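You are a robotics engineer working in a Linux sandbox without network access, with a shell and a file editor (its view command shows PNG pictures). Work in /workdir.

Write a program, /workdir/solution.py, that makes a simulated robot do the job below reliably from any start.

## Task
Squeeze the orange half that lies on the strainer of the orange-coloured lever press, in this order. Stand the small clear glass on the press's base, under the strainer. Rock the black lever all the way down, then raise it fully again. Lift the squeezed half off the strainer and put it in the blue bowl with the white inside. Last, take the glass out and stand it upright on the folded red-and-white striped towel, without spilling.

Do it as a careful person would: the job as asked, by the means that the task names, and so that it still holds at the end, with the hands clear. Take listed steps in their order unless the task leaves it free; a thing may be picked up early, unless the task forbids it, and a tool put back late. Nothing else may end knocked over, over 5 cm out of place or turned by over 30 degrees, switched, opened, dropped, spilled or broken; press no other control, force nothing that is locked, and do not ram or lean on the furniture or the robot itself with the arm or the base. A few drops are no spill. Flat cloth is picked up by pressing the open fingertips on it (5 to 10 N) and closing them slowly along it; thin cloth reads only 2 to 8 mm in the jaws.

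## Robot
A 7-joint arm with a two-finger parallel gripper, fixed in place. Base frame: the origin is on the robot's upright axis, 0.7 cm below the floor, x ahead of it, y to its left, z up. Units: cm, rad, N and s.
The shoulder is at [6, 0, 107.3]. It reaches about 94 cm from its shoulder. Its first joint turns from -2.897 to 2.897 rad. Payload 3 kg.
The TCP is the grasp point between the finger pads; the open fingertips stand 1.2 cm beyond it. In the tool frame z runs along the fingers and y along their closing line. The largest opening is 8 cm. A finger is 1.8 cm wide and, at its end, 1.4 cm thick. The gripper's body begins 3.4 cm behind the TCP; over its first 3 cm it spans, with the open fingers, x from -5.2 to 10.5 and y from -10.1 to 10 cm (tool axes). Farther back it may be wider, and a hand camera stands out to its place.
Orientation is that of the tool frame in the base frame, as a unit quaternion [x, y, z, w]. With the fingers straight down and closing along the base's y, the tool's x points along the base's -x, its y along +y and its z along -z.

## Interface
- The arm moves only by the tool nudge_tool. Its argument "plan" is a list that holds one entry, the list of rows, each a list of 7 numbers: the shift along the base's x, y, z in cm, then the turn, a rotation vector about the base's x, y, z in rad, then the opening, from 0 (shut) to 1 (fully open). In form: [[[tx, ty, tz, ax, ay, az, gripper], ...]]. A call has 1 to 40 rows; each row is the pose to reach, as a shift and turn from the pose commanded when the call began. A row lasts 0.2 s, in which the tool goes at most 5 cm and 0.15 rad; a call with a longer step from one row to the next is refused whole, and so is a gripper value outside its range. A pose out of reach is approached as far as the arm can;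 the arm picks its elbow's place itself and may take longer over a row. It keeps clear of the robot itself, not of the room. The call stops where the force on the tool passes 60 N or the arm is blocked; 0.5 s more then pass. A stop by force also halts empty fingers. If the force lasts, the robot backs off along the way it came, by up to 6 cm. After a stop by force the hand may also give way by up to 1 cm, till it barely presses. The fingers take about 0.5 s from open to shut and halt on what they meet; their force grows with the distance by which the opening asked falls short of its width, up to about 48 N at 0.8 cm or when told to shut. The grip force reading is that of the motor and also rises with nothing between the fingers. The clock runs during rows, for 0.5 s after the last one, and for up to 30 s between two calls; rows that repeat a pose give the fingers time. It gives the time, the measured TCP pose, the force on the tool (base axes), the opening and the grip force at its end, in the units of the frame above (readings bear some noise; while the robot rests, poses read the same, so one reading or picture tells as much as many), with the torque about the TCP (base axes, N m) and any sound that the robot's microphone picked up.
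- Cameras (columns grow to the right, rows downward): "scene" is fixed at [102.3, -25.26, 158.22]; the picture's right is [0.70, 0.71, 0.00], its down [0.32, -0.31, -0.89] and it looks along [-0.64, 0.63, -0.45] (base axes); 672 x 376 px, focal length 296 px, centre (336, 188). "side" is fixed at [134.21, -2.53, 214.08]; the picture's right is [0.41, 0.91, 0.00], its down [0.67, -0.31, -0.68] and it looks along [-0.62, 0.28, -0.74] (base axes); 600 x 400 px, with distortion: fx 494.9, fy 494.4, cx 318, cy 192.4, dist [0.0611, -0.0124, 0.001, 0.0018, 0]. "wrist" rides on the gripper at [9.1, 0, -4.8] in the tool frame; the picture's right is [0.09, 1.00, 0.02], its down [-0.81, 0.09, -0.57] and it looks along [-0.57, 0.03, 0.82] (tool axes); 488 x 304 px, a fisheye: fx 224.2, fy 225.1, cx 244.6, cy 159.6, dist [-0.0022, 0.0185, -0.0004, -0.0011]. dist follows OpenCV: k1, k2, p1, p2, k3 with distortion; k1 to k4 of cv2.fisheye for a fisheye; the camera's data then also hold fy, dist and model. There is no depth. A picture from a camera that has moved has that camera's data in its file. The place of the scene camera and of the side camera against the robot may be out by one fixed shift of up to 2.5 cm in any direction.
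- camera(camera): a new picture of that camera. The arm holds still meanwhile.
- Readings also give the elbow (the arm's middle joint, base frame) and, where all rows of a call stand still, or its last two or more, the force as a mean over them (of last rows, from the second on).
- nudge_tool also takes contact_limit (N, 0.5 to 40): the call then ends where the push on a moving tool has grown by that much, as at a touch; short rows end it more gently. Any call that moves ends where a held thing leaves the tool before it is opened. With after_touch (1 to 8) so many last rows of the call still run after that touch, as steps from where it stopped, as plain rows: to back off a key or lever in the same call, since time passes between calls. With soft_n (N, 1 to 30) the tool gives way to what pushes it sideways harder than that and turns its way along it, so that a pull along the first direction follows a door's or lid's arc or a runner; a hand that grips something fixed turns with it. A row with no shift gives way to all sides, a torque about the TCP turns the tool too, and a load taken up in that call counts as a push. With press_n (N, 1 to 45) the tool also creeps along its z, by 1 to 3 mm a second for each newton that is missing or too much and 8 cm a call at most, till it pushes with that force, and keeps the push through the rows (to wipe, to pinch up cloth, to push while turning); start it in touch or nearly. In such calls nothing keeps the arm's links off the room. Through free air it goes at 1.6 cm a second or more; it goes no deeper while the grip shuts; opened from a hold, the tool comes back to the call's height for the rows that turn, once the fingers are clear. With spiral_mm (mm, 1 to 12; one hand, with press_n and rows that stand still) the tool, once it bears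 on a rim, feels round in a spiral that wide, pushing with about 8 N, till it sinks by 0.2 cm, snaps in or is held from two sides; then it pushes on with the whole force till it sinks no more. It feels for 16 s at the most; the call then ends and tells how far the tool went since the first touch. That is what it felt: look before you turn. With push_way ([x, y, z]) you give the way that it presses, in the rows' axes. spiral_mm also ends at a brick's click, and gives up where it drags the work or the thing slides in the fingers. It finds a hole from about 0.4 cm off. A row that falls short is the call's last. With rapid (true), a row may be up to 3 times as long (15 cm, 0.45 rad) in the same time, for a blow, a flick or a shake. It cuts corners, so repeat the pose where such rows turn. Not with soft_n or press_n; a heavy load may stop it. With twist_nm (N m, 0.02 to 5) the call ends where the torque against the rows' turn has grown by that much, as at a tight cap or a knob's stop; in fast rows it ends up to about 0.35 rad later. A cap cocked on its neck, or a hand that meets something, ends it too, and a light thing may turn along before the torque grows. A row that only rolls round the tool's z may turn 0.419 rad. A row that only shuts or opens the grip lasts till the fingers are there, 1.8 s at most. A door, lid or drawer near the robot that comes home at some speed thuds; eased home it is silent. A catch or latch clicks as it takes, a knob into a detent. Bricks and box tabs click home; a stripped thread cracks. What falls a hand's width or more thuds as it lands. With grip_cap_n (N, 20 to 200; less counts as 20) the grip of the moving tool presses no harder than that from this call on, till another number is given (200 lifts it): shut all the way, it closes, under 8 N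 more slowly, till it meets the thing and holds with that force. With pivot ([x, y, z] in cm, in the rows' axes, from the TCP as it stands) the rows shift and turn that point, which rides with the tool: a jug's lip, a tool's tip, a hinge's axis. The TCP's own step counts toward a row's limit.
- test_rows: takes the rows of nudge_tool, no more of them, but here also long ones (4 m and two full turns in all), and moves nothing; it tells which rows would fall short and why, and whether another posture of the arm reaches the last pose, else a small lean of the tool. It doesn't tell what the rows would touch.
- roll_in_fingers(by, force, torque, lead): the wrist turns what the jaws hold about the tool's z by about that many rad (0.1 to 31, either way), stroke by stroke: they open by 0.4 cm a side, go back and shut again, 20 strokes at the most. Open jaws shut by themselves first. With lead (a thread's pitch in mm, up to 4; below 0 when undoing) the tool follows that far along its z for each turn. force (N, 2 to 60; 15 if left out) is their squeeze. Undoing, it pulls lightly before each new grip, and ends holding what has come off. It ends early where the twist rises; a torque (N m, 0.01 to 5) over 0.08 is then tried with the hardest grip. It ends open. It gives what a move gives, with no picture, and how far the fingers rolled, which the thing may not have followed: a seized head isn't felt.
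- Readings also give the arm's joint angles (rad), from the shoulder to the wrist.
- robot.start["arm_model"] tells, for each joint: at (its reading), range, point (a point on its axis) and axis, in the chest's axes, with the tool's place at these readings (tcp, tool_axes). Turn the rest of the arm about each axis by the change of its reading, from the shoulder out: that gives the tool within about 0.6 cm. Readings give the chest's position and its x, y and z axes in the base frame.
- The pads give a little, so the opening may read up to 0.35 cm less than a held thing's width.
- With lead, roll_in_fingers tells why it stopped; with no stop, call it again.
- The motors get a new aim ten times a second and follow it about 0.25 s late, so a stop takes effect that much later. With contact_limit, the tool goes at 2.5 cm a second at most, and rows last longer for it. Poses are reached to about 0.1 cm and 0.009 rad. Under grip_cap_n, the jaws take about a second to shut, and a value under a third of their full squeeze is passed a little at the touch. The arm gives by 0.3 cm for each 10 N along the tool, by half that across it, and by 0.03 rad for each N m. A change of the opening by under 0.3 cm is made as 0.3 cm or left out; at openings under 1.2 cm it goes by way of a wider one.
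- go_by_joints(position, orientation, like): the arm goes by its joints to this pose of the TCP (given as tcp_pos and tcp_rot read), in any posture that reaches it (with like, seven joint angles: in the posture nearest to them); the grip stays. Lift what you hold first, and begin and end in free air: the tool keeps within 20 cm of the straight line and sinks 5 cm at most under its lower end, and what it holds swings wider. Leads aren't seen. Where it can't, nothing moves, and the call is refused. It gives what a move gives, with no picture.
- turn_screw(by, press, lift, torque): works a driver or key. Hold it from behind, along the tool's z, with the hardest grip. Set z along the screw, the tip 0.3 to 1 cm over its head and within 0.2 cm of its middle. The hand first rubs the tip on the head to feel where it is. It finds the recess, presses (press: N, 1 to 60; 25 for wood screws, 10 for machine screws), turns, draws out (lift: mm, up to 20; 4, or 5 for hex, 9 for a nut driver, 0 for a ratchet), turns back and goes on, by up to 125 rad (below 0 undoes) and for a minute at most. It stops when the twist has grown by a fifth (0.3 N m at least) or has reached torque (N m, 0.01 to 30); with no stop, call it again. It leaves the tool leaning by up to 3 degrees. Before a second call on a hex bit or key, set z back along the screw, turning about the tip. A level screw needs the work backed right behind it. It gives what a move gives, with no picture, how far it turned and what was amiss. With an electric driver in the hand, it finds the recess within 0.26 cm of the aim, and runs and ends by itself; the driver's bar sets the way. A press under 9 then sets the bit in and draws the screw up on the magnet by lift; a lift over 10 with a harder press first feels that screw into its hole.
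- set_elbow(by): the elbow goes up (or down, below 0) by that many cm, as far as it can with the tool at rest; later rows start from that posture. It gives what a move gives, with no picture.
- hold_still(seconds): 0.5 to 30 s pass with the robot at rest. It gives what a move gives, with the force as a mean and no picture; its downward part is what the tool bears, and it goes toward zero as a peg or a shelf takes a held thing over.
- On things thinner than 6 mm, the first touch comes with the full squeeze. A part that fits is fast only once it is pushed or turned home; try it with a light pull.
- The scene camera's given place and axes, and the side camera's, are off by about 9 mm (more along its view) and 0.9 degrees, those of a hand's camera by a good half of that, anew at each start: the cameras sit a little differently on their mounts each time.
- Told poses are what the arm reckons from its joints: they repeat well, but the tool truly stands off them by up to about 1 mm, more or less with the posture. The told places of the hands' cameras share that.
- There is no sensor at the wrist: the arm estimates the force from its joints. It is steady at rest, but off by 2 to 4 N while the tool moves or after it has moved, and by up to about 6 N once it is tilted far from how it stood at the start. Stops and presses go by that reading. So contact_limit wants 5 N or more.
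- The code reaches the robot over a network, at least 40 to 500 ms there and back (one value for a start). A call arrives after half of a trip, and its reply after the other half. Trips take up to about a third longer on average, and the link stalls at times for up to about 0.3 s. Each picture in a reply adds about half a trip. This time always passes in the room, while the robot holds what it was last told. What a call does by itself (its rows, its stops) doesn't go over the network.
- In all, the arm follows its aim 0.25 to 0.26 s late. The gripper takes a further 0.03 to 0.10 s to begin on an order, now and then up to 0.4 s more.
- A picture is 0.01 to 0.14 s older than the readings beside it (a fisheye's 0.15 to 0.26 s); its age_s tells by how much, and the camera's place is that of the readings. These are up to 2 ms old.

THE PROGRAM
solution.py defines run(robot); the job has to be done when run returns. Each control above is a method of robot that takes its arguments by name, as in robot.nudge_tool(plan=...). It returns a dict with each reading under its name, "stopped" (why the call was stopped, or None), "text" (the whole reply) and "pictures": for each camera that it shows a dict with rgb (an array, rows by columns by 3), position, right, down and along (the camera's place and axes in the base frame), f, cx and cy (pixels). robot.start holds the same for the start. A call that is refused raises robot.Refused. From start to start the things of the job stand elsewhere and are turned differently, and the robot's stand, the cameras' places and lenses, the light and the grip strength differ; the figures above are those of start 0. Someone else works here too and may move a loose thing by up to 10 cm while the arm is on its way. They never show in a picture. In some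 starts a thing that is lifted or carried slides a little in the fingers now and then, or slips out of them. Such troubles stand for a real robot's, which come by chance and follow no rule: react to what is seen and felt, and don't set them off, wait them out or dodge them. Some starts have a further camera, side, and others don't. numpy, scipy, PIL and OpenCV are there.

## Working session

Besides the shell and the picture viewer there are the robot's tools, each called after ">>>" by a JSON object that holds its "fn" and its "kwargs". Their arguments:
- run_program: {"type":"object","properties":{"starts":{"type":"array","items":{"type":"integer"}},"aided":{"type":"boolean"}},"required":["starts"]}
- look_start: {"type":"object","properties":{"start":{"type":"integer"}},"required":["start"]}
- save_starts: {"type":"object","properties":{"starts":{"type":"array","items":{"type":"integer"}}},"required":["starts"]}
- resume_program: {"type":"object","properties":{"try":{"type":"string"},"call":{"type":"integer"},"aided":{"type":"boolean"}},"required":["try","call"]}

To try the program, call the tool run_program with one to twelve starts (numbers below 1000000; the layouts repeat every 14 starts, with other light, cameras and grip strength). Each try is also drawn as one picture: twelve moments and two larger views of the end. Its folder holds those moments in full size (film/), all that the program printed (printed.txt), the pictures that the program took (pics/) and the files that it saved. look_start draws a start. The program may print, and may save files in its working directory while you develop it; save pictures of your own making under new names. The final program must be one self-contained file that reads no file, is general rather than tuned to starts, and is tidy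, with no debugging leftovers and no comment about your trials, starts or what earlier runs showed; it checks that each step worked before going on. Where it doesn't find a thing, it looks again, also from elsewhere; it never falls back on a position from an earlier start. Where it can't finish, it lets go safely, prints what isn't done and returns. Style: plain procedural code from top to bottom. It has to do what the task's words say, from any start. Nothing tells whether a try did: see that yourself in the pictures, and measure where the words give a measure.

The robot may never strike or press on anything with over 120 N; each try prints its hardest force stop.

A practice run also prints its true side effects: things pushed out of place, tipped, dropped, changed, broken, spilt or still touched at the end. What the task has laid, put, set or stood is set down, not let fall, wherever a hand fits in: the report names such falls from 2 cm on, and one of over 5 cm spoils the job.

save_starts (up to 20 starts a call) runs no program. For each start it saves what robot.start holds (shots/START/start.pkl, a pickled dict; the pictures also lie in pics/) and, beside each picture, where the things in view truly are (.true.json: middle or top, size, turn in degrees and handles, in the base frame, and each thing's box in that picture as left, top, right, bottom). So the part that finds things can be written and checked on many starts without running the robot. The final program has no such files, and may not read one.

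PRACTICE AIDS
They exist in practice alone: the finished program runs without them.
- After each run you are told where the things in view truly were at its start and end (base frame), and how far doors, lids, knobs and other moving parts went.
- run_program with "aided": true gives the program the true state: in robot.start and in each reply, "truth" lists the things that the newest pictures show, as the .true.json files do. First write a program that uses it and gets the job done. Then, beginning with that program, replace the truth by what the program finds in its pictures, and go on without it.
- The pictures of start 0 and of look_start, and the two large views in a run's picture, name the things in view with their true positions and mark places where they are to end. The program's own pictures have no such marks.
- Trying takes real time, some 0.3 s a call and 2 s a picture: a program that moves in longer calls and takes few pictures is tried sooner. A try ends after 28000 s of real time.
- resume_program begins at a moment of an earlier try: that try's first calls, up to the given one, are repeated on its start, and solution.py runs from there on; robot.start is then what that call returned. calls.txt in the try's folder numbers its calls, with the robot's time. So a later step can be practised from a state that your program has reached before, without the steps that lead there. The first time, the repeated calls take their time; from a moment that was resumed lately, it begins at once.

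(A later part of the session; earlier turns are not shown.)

>>> {"fn": "run_program", "kwargs": {"starts": [72,78,80], "aided": true}}

```text
start 72: the program ran to its end; ended at 303 s after 150 calls; force stops 0; side effects: none; picture: runs/026_start72/film.png
truly, at the start (base frame, cm): juice glass middle [61.0, -30.8, 94.7], turned -61.0 degrees; citrus press stand top [35.9, -63.3, 92.4], turned -145.0 degrees; citrus press lever middle [36.5, -64.3, 123.2], turned to -62.0 degrees (shut -62.0, open 0.0); orange half middle [36.0, -63.6, 107.4], turned -55.0 degrees; cereal bowl middle [16.7, -72.0, 93.4], turned -26.0 degrees; folded tea towel middle [70.3, -42.5, 91.3], turned -70.0 degrees
truly, at the end (base frame, cm): juice glass middle [69.4, -42.0, 96.3], turned -111.0 degrees; citrus press stand top [35.9, -63.3, 92.4], turned -146.0 degrees; citrus press lever middle [36.6, -64.3, 123.2], turned to -62.0 degrees (shut -62.0, open 0.0); orange half middle [16.9, -71.9, 92.8], turned -60.0 degrees; cereal bowl middle [16.8, -71.9, 93.4], turned -26.0 degrees; folded tea towel middle [70.3, -42.5, 91.3], turned -70.0 degrees; citrus press middle [32.7, -58.6, 101.9], turned -146.0 degrees; outlet reset button middle [93.1, -43.5, 112.7], slid to -0.0 (shut 0.0, open 0.2); outlet test button middle [94.2, -42.2, 112.7], slid to -0.0 (shut 0.0, open 0.2)
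truly, parts that move: citrus press lever turns from -62 (shut) to 0 (open) degrees: -62 at the start, -62 to -0 on the way, -62 at the end; dishwasher start button slides from 0 (shut) to 3 (open) mm: -0 at the start, -0 to -0 on the way, -0 at the end; flatware drawer slides from 0 (shut) to 440 (open) mm: 29.9 at the start, 29.9 to 29.9 on the way, 29.9 at the end; dishwasher cycle button slides from 0 (shut) to 3 (open) mm: -0 at the start, -0 to -0 on the way, -0 at the end; outlet reset button slides from 0 (shut) to 2 (open) mm: -0 at the start, -0 to -0 on the way, -0 at the end; outlet test button slides from 0 (shut) to 2 (open) mm: -0 at the start, -0 to -0 on the way, -0 at the end
Done.
cpu 24

start 78: the program ran to its end; ended at 80 s after 48 calls; force stops 0; side effects: none; picture: runs/026_start78/film.png
truly, at the start (base frame, cm): juice glass middle [7.6, 61.1, 96.2], turned 8.0 degrees; citrus press stand top [23.8, 45.2, 93.5], turned -34.0 degrees; citrus press lever middle [24.4, 46.2, 124.3], turned to -62.0 degrees (shut -62.0, open 0.0); orange half middle [23.9, 45.5, 108.5], turned 56.0 degrees; cereal bowl middle [42.6, 35.9, 94.5], turned 118.0 degrees; folded tea towel middle [-0.5, 80.7, 92.4], turned 150.0 degrees
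truly, at the end (base frame, cm): juice glass middle [7.6, 61.1, 96.2], turned 8.0 degrees; citrus press stand top [23.8, 45.2, 93.5], turned -34.0 degrees; citrus press lever middle [24.4, 46.2, 124.3], turned to -62.0 degrees (shut -62.0, open 0.0); orange half middle [23.9, 45.5, 108.5], turned 56.0 degrees; cereal bowl middle [42.6, 35.9, 94.5], turned 118.0 degrees; folded tea towel middle [-0.5, 80.7, 92.4], turned 150.0 degrees; citrus press middle [20.6, 40.5, 103.0], turned -34.0 degrees; dishwasher start button middle [-12.3, 45.6, 81.2], slid to -0.0 (shut 0.0, open 0.3)
truly, parts that move: citrus press lever turns from -62 (shut) to 0 (open) degrees: -62 at the start, -62 to -62 on the way, -62 at the end; dishwasher start button slides from 0 (shut) to 3 (open) mm: -0 at the start, -0 to -0 on the way, -0 at the end; dishwasher cycle button slides from 0 (shut) to 3 (open) mm: -0 at the start, -0 to -0 on the way, -0 at the end
Stopped: I can't reach the glass. Not done: standing the glass under the strainer, rocking the lever, putting the orange half in the bowl, standing the glass on the towel.
cpu 21

start 80: the program ran to its end; ended at 342 s after 152 calls; force stops 0; side effects: none; picture: runs/026_start80/film.png
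truly, at the start (base frame, cm): juice glass middle [64.7, -13.4, 96.2], turned -47.0 degrees; citrus press stand top [46.6, -45.4, 93.8], turned -156.0 degrees; citrus press lever middle [47.1, -46.5, 124.5], turned to -62.0 degrees (shut -62.0, open 0.0); orange half middle [46.8, -45.7, 108.8], turned -66.0 degrees; cereal bowl middle [23.8, -57.7, 94.8], turned 125.0 degrees; folded tea towel middle [81.8, -21.1, 92.7], turned -117.0 degrees
truly, at the end (base frame, cm): juice glass middle [81.4, -20.9, 97.9], turned -64.0 degrees; citrus press stand top [46.7, -45.4, 93.8], turned -157.0 degrees; citrus press lever middle [47.1, -46.5, 124.5], turned to -62.0 degrees (shut -62.0, open 0.0); orange half middle [23.7, -57.8, 94.2], turned -73.0 degrees; cereal bowl middle [23.7, -57.8, 94.8], turned 125.0 degrees; folded tea towel middle [81.8, -21.1, 92.7], turned -117.0 degrees; citrus press middle [44.4, -40.2, 103.2], turned -157.0 degrees; dishwasher start button middle [53.3, -8.0, 81.4], slid to -0.0 (shut 0.0, open 0.3)
truly, parts that move: citrus press lever turns from -62 (shut) to 0 (open) degrees: -62 at the start, -62 to 0 on the way, -62 at the end; flatware drawer slides from 0 (shut) to 440 (open) mm: 70.4 at the start, 70.4 to 70.4 on the way, 70.4 at the end; dishwasher start button slides from 0 (shut) to 3 (open) mm: -0 at the start, -0 to -0 on the way, -0 at the end; dishwasher cycle button slides from 0 (shut) to 3 (open) mm: -0 at the start, -0 to -0 on the way, -0 at the end; outlet reset button slides from 0 (shut) to 2 (open) mm: -0 at the start, -0 to -0 on the way, -0 at the end; outlet test button slides from 0 (shut) to 2 (open) mm: -0 at the start, -0 to -0 on the way, -0 at the end
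Done.
cpu 24
```

```bash
cd /workdir/dev && cat build.sh && wc -l parts/*.py && grep -n '"fit"' parts/*.py
```

```text
#!/bin/sh
cd /workdir/dev; cat parts/*.py > sol.py; python3 -m py_compile sol.py
   61 parts/a_head.py
  249 parts/b_geom.py
  124 parts/c_move.py
  180 parts/d_cam.py
  260 parts/e_find.py
   79 parts/f_survey.py
  386 parts/g_task.py
 1339 total
parts/d_cam.py:169:    job["fit"] = len(rays), np.median(np.abs(fit.fun)), np.percentile(np.abs(fit.fun), 95)
parts/e_find.py:16:    job["fit"] = fit
parts/e_find.py:32:    job["fit"] = fit
parts/e_find.py:46:    job["fit"] = fit
parts/e_find.py:68:    job["fit"] = fit
parts/e_find.py:102:    job["fit"] = fit
parts/e_find.py:202:    job["fit"] = fit, 0
parts/e_find.py:247:    job["fit"] = fit, found[3]
```

```bash
cd /workdir/dev && cat parts/a_head.py parts/b_geom.py parts/c_move.py
```

```text
"""Squeeze an orange half with a lever press, then put the half in the bowl and the glass on the towel.

Lengths are in cm and angles in rad. A pose or frame is a pair (position, matrix whose columns are the axes).
The dict `job` carries the robot, its last reading and all that has been found so far.
"""
import itertools

import cv2
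import numpy as np
from scipy import ndimage, optimize
from scipy.spatial.transform import Rotation

DEG = np.pi / 180
UP = np.array([0.0, 0.0, 1.0])
ATTEMPTS = 6
FULL_OPENING, HELD_WIDTH, PAD_MIDDLE = 8.0, 4.0, 0.35

# The arm with all joints at zero, from the shoulder.
JOINT_POINTS = np.array([[0, 0, 0], [0, 0, 0], [0, 0, 31.6], [8.25, 0, 31.6], [0, 0, 70], [0, 0, 70], [-8.8, 0, 80.7]])
JOINT_AXES = np.eye(3)[[2, 1, 2, 1, 2, 1, 2]]
TCP_AT_ZERO = np.array([-8.8, 0, 90.7])
STRAIGHT_ELBOW = 0.47
CAMERA_TILT = 35 * DEG
# Balls that cover the arm (link, x, y, z, radius) and, in the tool's axes, the hand (x, y, z, radius).
ARM_BALLS = np.array([
    [2, 0, 0, 21, 7.5], [2, 8.25, 5.5, 31.6, 7], [3, 8.25, -5.5, 31.6, 7], [3, 0, 0, 41, 7], [4, 0, 1, 49, 7],
    [4, 0, 7, 55, 4.5], [4, 0, 9, 62, 4.5], [4, 0, 8, 70, 6], [5, 0, 0, 70, 6], [5, -8.8, 0, 66.5, 5.7],
    [5, -8.8, 0, 72, 5.5]])
HAND_BALLS = np.array(
    [[0, y, -5.5, 2.1] for y in np.linspace(-8.3, 8.3, 9)] + [[0, y, -7.8, 3.0] for y in np.linspace(-7.4, 7.4, 5)]
    + [[0, 0, -12.8, 4.6], [0, 6, -12.3, 3], [0, -6, -12.3, 3], [10, 0, -6.1, 1.9], [6, 0, -8, 1.2], [-3.6, 0, -7, 2.3],
       [0, 4.6, 0.3, 0.9], [0, -4.6, 0.3, 0.9], [0, 5.2, -2, 1.3], [0, -5.2, -2, 1.3]])
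BALL_LINKS = np.r_[ARM_BALLS[:, 0], [6] * len(HAND_BALLS)].astype(int)
BALL_POINTS = np.r_[ARM_BALLS[:, 1:4], HAND_BALLS[:, :3] + TCP_AT_ZERO]
BALL_RADII = np.r_[ARM_BALLS[:, 4], HAND_BALLS[:, 3]]

# The press in its own frame: origin on the middle of the grate, x to the right, y toward the column.
GRATE_HEIGHT, GRATE_RADIUS = 2.0, 4.9
BASE_HALF_WIDTH, BASE_FRONT, BASE_BACK, BASE_CORNER = 8.5, -21.5, 9.5, 7.0
RING_TOP, RING_RADIUS = 13.9, 5.2
HINGE = np.array([0.0, 7.8, 19.2])
LEVER_UP, LEVER_DOWN, LEVER_LENGTH, HANDLE_WIDTH = 62 * DEG, 2.5 * DEG, 28.3, 2.6
SEAT = np.array([0.0, 0.35, 13.2])
ORANGE_RADIUS = 3.55
BOWL_RADIUS, BOWL_HEIGHT = 7.3, 5.8
TOWEL_HALF, TOWEL_HEIGHT = 7.3, 1.7
# A typical glass; its radii go with its height, which is measured.
GLASS_HEIGHT, RIM_RATIO, FOOT_RATIO = 8.9, 0.358, 0.28
# Worktops are about this high. It only seeds the measurement.
USUAL_COUNTER = 91.5

# Looks over the counter: the spot (to the right of the press, back from the edge), then swing, distance, dip, camera up.
SURVEY = ((5, 24, 0, 55, 55, False), (15, 24, -30, 42, 55, False), (0, 22, 0, 32, 50, False),
          (-16, 12, -25, 34, 65, False), (-25, 32, 0, 38, 70, False), (-32, 14, 30, 34, 60, False),
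          (-38, 26, -20, 32, 52, False), (-30, 18, -45, 34, 50, True), (-14, 18, -40, 34, 48, True))
# Steps by which the hand nears the glass: so far back from it, so far above it.
APPROACH = ((12, 12), (10, 5), (6.5, 0.5), (4.2, 0))


class Failure(Exception):
    """A step that can't be completed."""


# ---------------------------------------------------------------- geometry

def turn_z(angle):
    return Rotation.from_rotvec(UP * angle).as_matrix()


def heading(angle):
    return np.array([np.cos(angle), np.sin(angle), 0.0])


def azimuth(vector):
    return np.arctan2(vector[1], vector[0])


def unit(vectors):
    return vectors / (np.linalg.norm(vectors, axis=-1, keepdims=True) + 1e-9)


def to_world(frame, points):
    return frame[0] + np.asarray(points, float) @ frame[1].T


def to_local(frame, points):
    return (points - frame[0]) @ frame[1]


def at_height(point, z):
    return np.array([point[0], point[1], z])


def shifted(pose, shift):
    return pose[0] + shift, pose[1]


def facing(pose):
    return azimuth(pose[1][:, 2])


def drawn_back(pose, distance):
    """The pose moved back on the level."""
    return shifted(pose, -distance * heading(facing(pose)))


def withdrawn(pose, distance):
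    """The pose moved back along the fingers."""
    return shifted(pose, -distance * pose[1][:, 2])


def apart(points, other):
    """The distance in plan."""
    return np.linalg.norm((points - other)[..., :2], axis=-1)


def aim(yaw, pitch, camera_up=False):
    """Tool axes for fingers that point along yaw, dip by pitch and close level."""
    z = heading(yaw) * np.cos(pitch) - UP * np.sin(pitch)
    y = heading(yaw + np.pi / 2) * (-1 if camera_up else 1)
    return np.c_[np.cross(y, z), y, z]


def bearing(job, point):
    return azimuth(point - job["shoulder"])


def outside_rectangle(x, y, xs, ys, corner=0.0):
    """Signed distance to a rectangle with round corners."""
    dx = np.maximum(xs[0] - x, x - xs[1]) + corner
    dy = np.maximum(ys[0] - y, y - ys[1]) + corner
    return np.hypot(np.maximum(dx, 0), np.maximum(dy, 0)) + np.minimum(np.maximum(dx, dy), 0) - corner


def outside_base(x, y):
    return outside_rectangle(x, y, (-BASE_HALF_WIDTH, BASE_HALF_WIDTH), (BASE_FRONT, BASE_BACK), BASE_CORNER)


def on_counter(job, points):
    x, y, _ = np.moveaxis(to_local(job["room"], points), -1, 0)
    return (x > -125) & (x < 3) & (y > -1) & (y < 62)


def onto_ground(job, points):
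    """The points set down on what lies under them: the counter, the press's base or the towel."""
    x, y, _ = np.moveaxis(to_local(job["press"], points), -1, 0)
    rise = np.maximum(GRATE_HEIGHT * (outside_base(x, y) < 0), TOWEL_HEIGHT * (apart(points, job["towel"]) < TOWEL_HALF))
    return points + (job["counter"] + rise - points[..., 2])[..., None] * UP


# ---------------------------------------------------------------- planning

def link_frames(job, postures):
    """How each link is turned and shifted from the zero posture, for many postures at once."""
    turn = np.tile(np.eye(3), (len(postures), 1, 1))
    shift = np.tile(job["shoulder"], (len(postures), 1))
    turns, shifts = [], []
    for point, axis, angle in zip(JOINT_POINTS, JOINT_AXES, postures.T):
        cross = np.cross(np.eye(3), axis)
        joint = np.eye(3) + np.sin(angle)[:, None, None] * cross + (1 - np.cos(angle))[:, None, None] * (cross @ cross)
        shift = shift + turn @ point
        turn = turn @ joint
        shift = shift - turn @ point
        turns.append(turn)
        shifts.append(shift)
    return np.stack(turns, 1), np.stack(shifts, 1)


def tool_poses(job, postures):
    turns, shifts = link_frames(job, postures)
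    return turns[:, 6] @ TCP_AT_ZERO + shifts[:, 6], turns[:, 6]


def reach(job, postures, positions, axes, rounds):
    """Move each posture to its pose with the least joint motion, as the arm does. Also gives how far it misses."""
    for _ in range(rounds):
        turns, shifts = link_frames(job, postures)
        tcp = turns[:, 6] @ TCP_AT_ZERO + shifts[:, 6]
        twist = Rotation.from_matrix(axes @ turns[:, 6].transpose(0, 2, 1)).as_rotvec()
        error = np.c_[(positions - tcp) / 30, twist]
        lines = np.einsum("njab,jb->nja", turns, JOINT_AXES)
        points = np.einsum("njab,jb->nja", turns, JOINT_POINTS) + shifts
        columns = np.concatenate([np.cross(lines, tcp[:, None] - points) / 30, lines], 2)
        square = columns.transpose(0, 2, 1) @ columns + 1e-3 * np.eye(6)
        step = (columns @ np.linalg.solve(square, error[..., None]))[..., 0]
        step /= np.maximum(1, np.abs(step).max(1, keepdims=True) / 0.3)
        postures = np.clip(postures + step, job["low"], job["high"])
    return postures, np.linalg.norm(error, axis=1)


def solids(job, ignore):
    """What the arm has to keep off: (frame, x range, y range, z range, corner radius) for each."""
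    def post(point, radius, height):
        return (np.asarray(point, float), np.eye(3)), (-radius, radius), (-radius, radius), (0, height), radius

    room, press = job["room"], job["press"]
    door = to_world(room, [-71, 33, 0]), room[1] @ turn_z(32 * DEG)
    lever = to_world(press, HINGE), press[1] @ Rotation.from_rotvec([np.pi / 2 - LEVER_UP, 0, 0]).as_matrix()
    found = {
        "counter": (room, (-300, 0), (0, 70), (-90, 0), 0),
        "drawers": (room, (-300, 0), (-25, 0), (-90, -4), 0),
        "wall": (room, (-300, 20), (61, 90), (0, 150), 0),
        "half wall": (room, (-0.5, 14), (-2, 70), (-90, 25), 0),
        "ledge": (room, (-7, 20), (-6, 70), (21, 30), 0),
        "cabinet": (room, (-125, -70), (32, 70), (47, 150), 0),
        "door ajar": (door, (-48, 0), (-2, 25), (47, 150), 0),
        "trunk": post(job["shoulder"] - 40 * UP, 8.5, 43),
        "mast": post(job["shoulder"] + [-24, 17, -40], 3.5, 90),
        "mast head": post(job["shoulder"] + [-20.5, 20, 45], 9, 9),
        "base": (press, (-BASE_HALF_WIDTH, BASE_HALF_WIDTH), (BASE_FRONT, BASE_BACK), (-5, 0), BASE_CORNER),
        "column": (press, (-2.3, 2.3), (5.6, 9.6), (0, 21), 1),
        "strainer": post(to_world(press, SEAT - 1.2 * UP), RING_RADIUS, RING_TOP - SEAT[2] + 1.2),
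        "plunger": (lever, (-3.4, 3.4), (-3.2, 0), (4, 11), 0),
        "lever": (lever, (-1.4, 1.4), (-1.4, 1.4), (0, LEVER_LENGTH), 1.4),
    }
    for name, radius, height in (("bowl", BOWL_RADIUS + 0.5, BOWL_HEIGHT), ("towel", 1.4 * TOWEL_HALF, TOWEL_HEIGHT),
                                 ("glass", 4.0, GLASS_HEIGHT + 1)):
        if name in job:
            found[name] = post(job[name], radius, height)
    return [solid for name, solid in found.items() if name not in ignore]


def gaps(job, postures, ignore=()):
    """The free distance round each ball of the arm, for each posture."""
    turns, shifts = link_frames(job, postures)
    balls = np.einsum("njab,jb->nja", turns[:, BALL_LINKS], BALL_POINTS) + shifts[:, BALL_LINKS]
    nearest = np.inf
    for frame, xs, ys, zs, corner in solids(job, ignore):
        x, y, z = np.moveaxis(to_local(frame, balls), -1, 0)
        nearest = np.minimum(nearest, outside_rectangle(outside_rectangle(x, y, xs, ys, corner), z, (-np.inf, 0), zs))
    return nearest - BALL_RADII


def seed_postures(job, pose):
    """Elbow-up postures from which to look for a way to hold this pose."""
    toward = bearing(job, pose[0])
    wrist = [0.0, 1.3, 0.0]
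    if pose[1][2, 0] > 0.6:
        side = np.sign(np.sin(azimuth(pose[1][:, 2]) - toward))
        wrist = [1.8 * side, 1.0, 0.5 * side]
    return [[toward + swing, lean, -swing, 2.0, *wrist] for swing, lean in ((0, 0.2), (0.9, 0.6), (-0.9, 0.6))]


def best_route(job, options, ignore=(), from_here=False, least_gap=-0.3):
    """Of (penalty, poses) options, the one that the arm can follow with most room to spare.

    Gives its poses and the posture to begin it in, or None.
    """
    if from_here:
        options = [(penalty, [job["pose"]] + poses) for penalty, poses in options]
    starts = [(k, seed) for k, (_, poses) in enumerate(options)
              for seed in ([job["posture"]] if from_here else seed_postures(job, poses[0]))]
    which = np.array([k for k, _ in starts])
    positions = np.array([[pose[0] for pose in poses] for _, poses in options])[which]
    axes = np.array([[pose[1] for pose in poses] for _, poses in options])[which]
    first, miss = reach(job, np.array([seed for _, seed in starts]), positions[:, 0], axes[:, 0], 30)
    postures, gap = first, gaps(job, first, ignore)
    allowed = np.minimum(gap - 0.3, least_gap) if from_here else least_gap
    slack = np.minimum(first - job["low"], job["high"] - first)
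    travel = np.abs(first - job["posture"]).max(1)
    for leg in range(1, positions.shape[1]):
        shift = positions[:, leg] - positions[:, leg - 1]
        twist = Rotation.from_matrix(axes[:, leg] @ axes[:, leg - 1].transpose(0, 2, 1)).as_rotvec()
        steps = 1 + int(max(np.linalg.norm(shift, axis=1).max() / 3, np.linalg.norm(twist, axis=1).max() / 0.2))
        for part in np.arange(1, steps + 1) / steps:
            before = postures
            postures, off = reach(job, postures, positions[:, leg - 1] + part * shift,
                                  Rotation.from_rotvec(part * twist).as_matrix() @ axes[:, leg - 1], 3)
            miss = np.maximum(miss, off)
            gap = np.minimum(gap, gaps(job, postures, ignore))
            slack = np.minimum(slack, np.minimum(postures - job["low"], job["high"] - postures))
            travel += np.abs(postures - before).max(1)
    cost = np.array([penalty for penalty, _ in options])[which] + 0.15 * travel
    cost += 2 * np.exp(-np.maximum(gap, -3) / 1.2).sum(1) + 4 * np.exp(-slack / 0.15).sum(1)
    cost[(miss > 0.006) | (gap < allowed).any(1)] = np.inf
    best = np.argmin(cost)
    if np.isinf(cost[best]):
        return None
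    return options[which[best]][1][int(from_here):], first[best]


def free_way(job, goal):
    """Postures to pass through on the way to the goal posture, with room all along; or None."""
    def roomy(postures, margin):
        near = np.abs(postures - ends[:, None]).max(2, keepdims=True)
        return (gaps(job, postures) > np.minimum(margin, (end_gaps[:, None] - 0.3 + margin * near).min(0))).all(1)

    def passable(froms, tos, margin):
        ways = np.linspace(*np.broadcast_arrays(froms, tos), 20)
        return roomy(ways.reshape(-1, 7), margin).reshape(20, -1).all(0)

    def length(froms, tos):
        return np.linalg.norm((tos - froms) * [1.5, 1.5, 1, 1, 0.6, 0.6, 0.4], axis=-1)

    start = job["posture"]
    ends = np.array([start, goal])
    end_gaps = gaps(job, ends)
    if passable(start, ends[1:], 4)[0]:
        return [goal]
    chance = np.random.default_rng(0)
    for spread, margin in ((0.25, 4), (0.5, 4), (0.4, 3), (0.7, 2), (0.4, 1)):
        vias = np.clip(np.linspace(start, goal, 300) + chance.normal(0, spread, (300, 7)), job["low"], job["high"])
        vias = vias[roomy(vias, margin)]
        firsts, seconds = (vias[passable(end, vias, margin)] for end in ends)
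        total = length(start, firsts)[:, None] + length(firsts[:, None], seconds) + length(seconds, goal)
        a, b = np.unravel_index(np.argsort(total, axis=None)[:400], total.shape)
        good = np.flatnonzero(passable(firsts[a], seconds[b], margin))
        if len(good):
            return [firsts[a[good[0]]], seconds[b[good[0]]], goal]
    return None


# ---------------------------------------------------------------- moving

def note(job, reading):
    job["reading"] = reading
    job["pose"] = np.array(reading["tcp_pos"], float), Rotation.from_quat(reading["tcp_rot"]).as_matrix()
    job["posture"] = np.array(reading["joint angles"], float)


def follow(job, poses, origin=None, **limits):
    """One row for each pose, counted from origin or else from where the tool is. True unless the call was stopped."""
    origin = origin or job["pose"]
    for begin in range(0, len(poses), 40):
        batch = poses[begin:begin + 40]
        rows = [np.r_[position - origin[0], Rotation.from_matrix(axes @ origin[1].T).as_rotvec(), job["grip"]].tolist()
                for position, axes in batch]
        note(job, job["robot"].nudge_tool(plan=[rows], **limits))
        if job["reading"]["stopped"]:
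            return False
        origin = batch[-1]
    return True


def glide(job, goals, step=2.5, **limits):
    """Straight lines through the goal poses, eased at both ends, at up to `step` cm a row."""
    poses = []
    for start, goal in zip([job["pose"]] + goals, goals):
        shift = goal[0] - start[0]
        twist = Rotation.from_matrix(goal[1] @ start[1].T).as_rotvec()
        count = 1 + int(max(np.linalg.norm(shift) / step, np.linalg.norm(twist) / 0.1))
        pace = np.convolve(np.ones(count), np.ones(3 if step > 1 else 1))
        for part in np.cumsum(pace) / pace.sum():
            poses.append((start[0] + part * shift, Rotation.from_rotvec(part * twist).as_matrix() @ start[1]))
    return follow(job, poses + poses[-1:], **limits)


def feel_toward(job, goal, step=0.5, limit=7):
    """Move to the goal but stop at a touch. True if it got there. A stop counts as a touch only if it repeats."""
    for attempt in range(5):
        before = job["pose"][0]
        if glide(job, [goal], step, contact_limit=limit) or np.linalg.norm(job["pose"][0] - goal[0]) < 0.15:
            return True
        if attempt and np.linalg.norm(job["pose"][0] - before) < 0.3:
            break
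        step, limit = min(step, 0.25), 5
    return False


def open_hand(job, width=FULL_OPENING):
    """Gives the opening reached."""
    job["grip"], job["held"], job["sag"] = min(width / FULL_OPENING, 1.0), None, 0.0
    follow(job, [job["pose"]] * 6)
    return job["reading"]["opening"]


def grip(job, name, force):
    job["grip"], job["held"] = 0.0, name
    follow(job, [job["pose"]] * 6, grip_cap_n=force)
    job["width"] = job["reading"]["opening"]


def turn_joints(job, posture):
    """Go evenly to this posture. True if it got there."""
    robot = job["robot"]
    count = int(np.abs(posture - job["posture"]).max() / 0.9 + 0.95)
    stops = np.linspace(job["posture"], posture, count + 1)[1:]
    for like, position, axes in zip(stops, *tool_poses(job, stops)):
        try:
            note(job, robot.go_by_joints(position=position.tolist(), like=like.tolist(),
                                         orientation=Rotation.from_matrix(axes).as_quat().tolist()))
        except robot.Refused:
            follow(job, list(zip(*tool_poses(job, np.linspace(job["posture"], like, 36)))))
        if job["reading"]["stopped"]:
            return False
    return True


def travel(job, posture):
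    """Take the empty hand through free air to another posture. True if it got there."""
    way = free_way(job, posture)
    return way is not None and all(turn_joints(job, goal) for goal in way)


def begin_route(job, options, ignore=(), least_gap=-0.3):
    """Choose the best option and bring the empty hand to its first pose. Gives the option's poses, or None."""
    for allowance in (0, 0, 0.9, 0.9):
        choice = options and best_route(job, options, ignore, least_gap=least_gap - allowance)
        if choice:
            poses, posture = choice
            if travel(job, posture) and glide(job, poses[:1], 1):
                return poses
            options = [option for option in options if not np.allclose(option[1][0][1], poses[0][1])]
    return None


def onward_route(job, options):
    """The poses of the best option for going on from here with something in the hand."""
    for least_gap in (-0.3, -1.2):
        choice = best_route(job, options, ("glass" if job["held"] == "glass" else "bowl",), True, least_gap)
        if choice:
            return choice[0]
    raise Failure("I find no way to carry the %s on" % job["held"])


def holding(job):
    return job["reading"]["opening"] > HELD_WIDTH


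def glass_slid(job):
    """The glass tapers and has facets, so it can't move in the fingers without changing their opening."""
    return job["held"] == "glass" and abs(job["reading"]["opening"] - job["width"]) > 0.025


def carry(job, goals, step):
    """Glide with something in the hand. False if it has slipped out, or if it is the glass and has slid."""
    for goal in goals:
        if np.linalg.norm(goal[0] - job["pose"][0]) > 0.2 and not glide(job, [goal], step):
            note(job, job["robot"].hold_still(seconds=1))
            if holding(job):
                feel_toward(job, goal)
        if not holding(job) or glass_slid(job):
            return False
    return True
```

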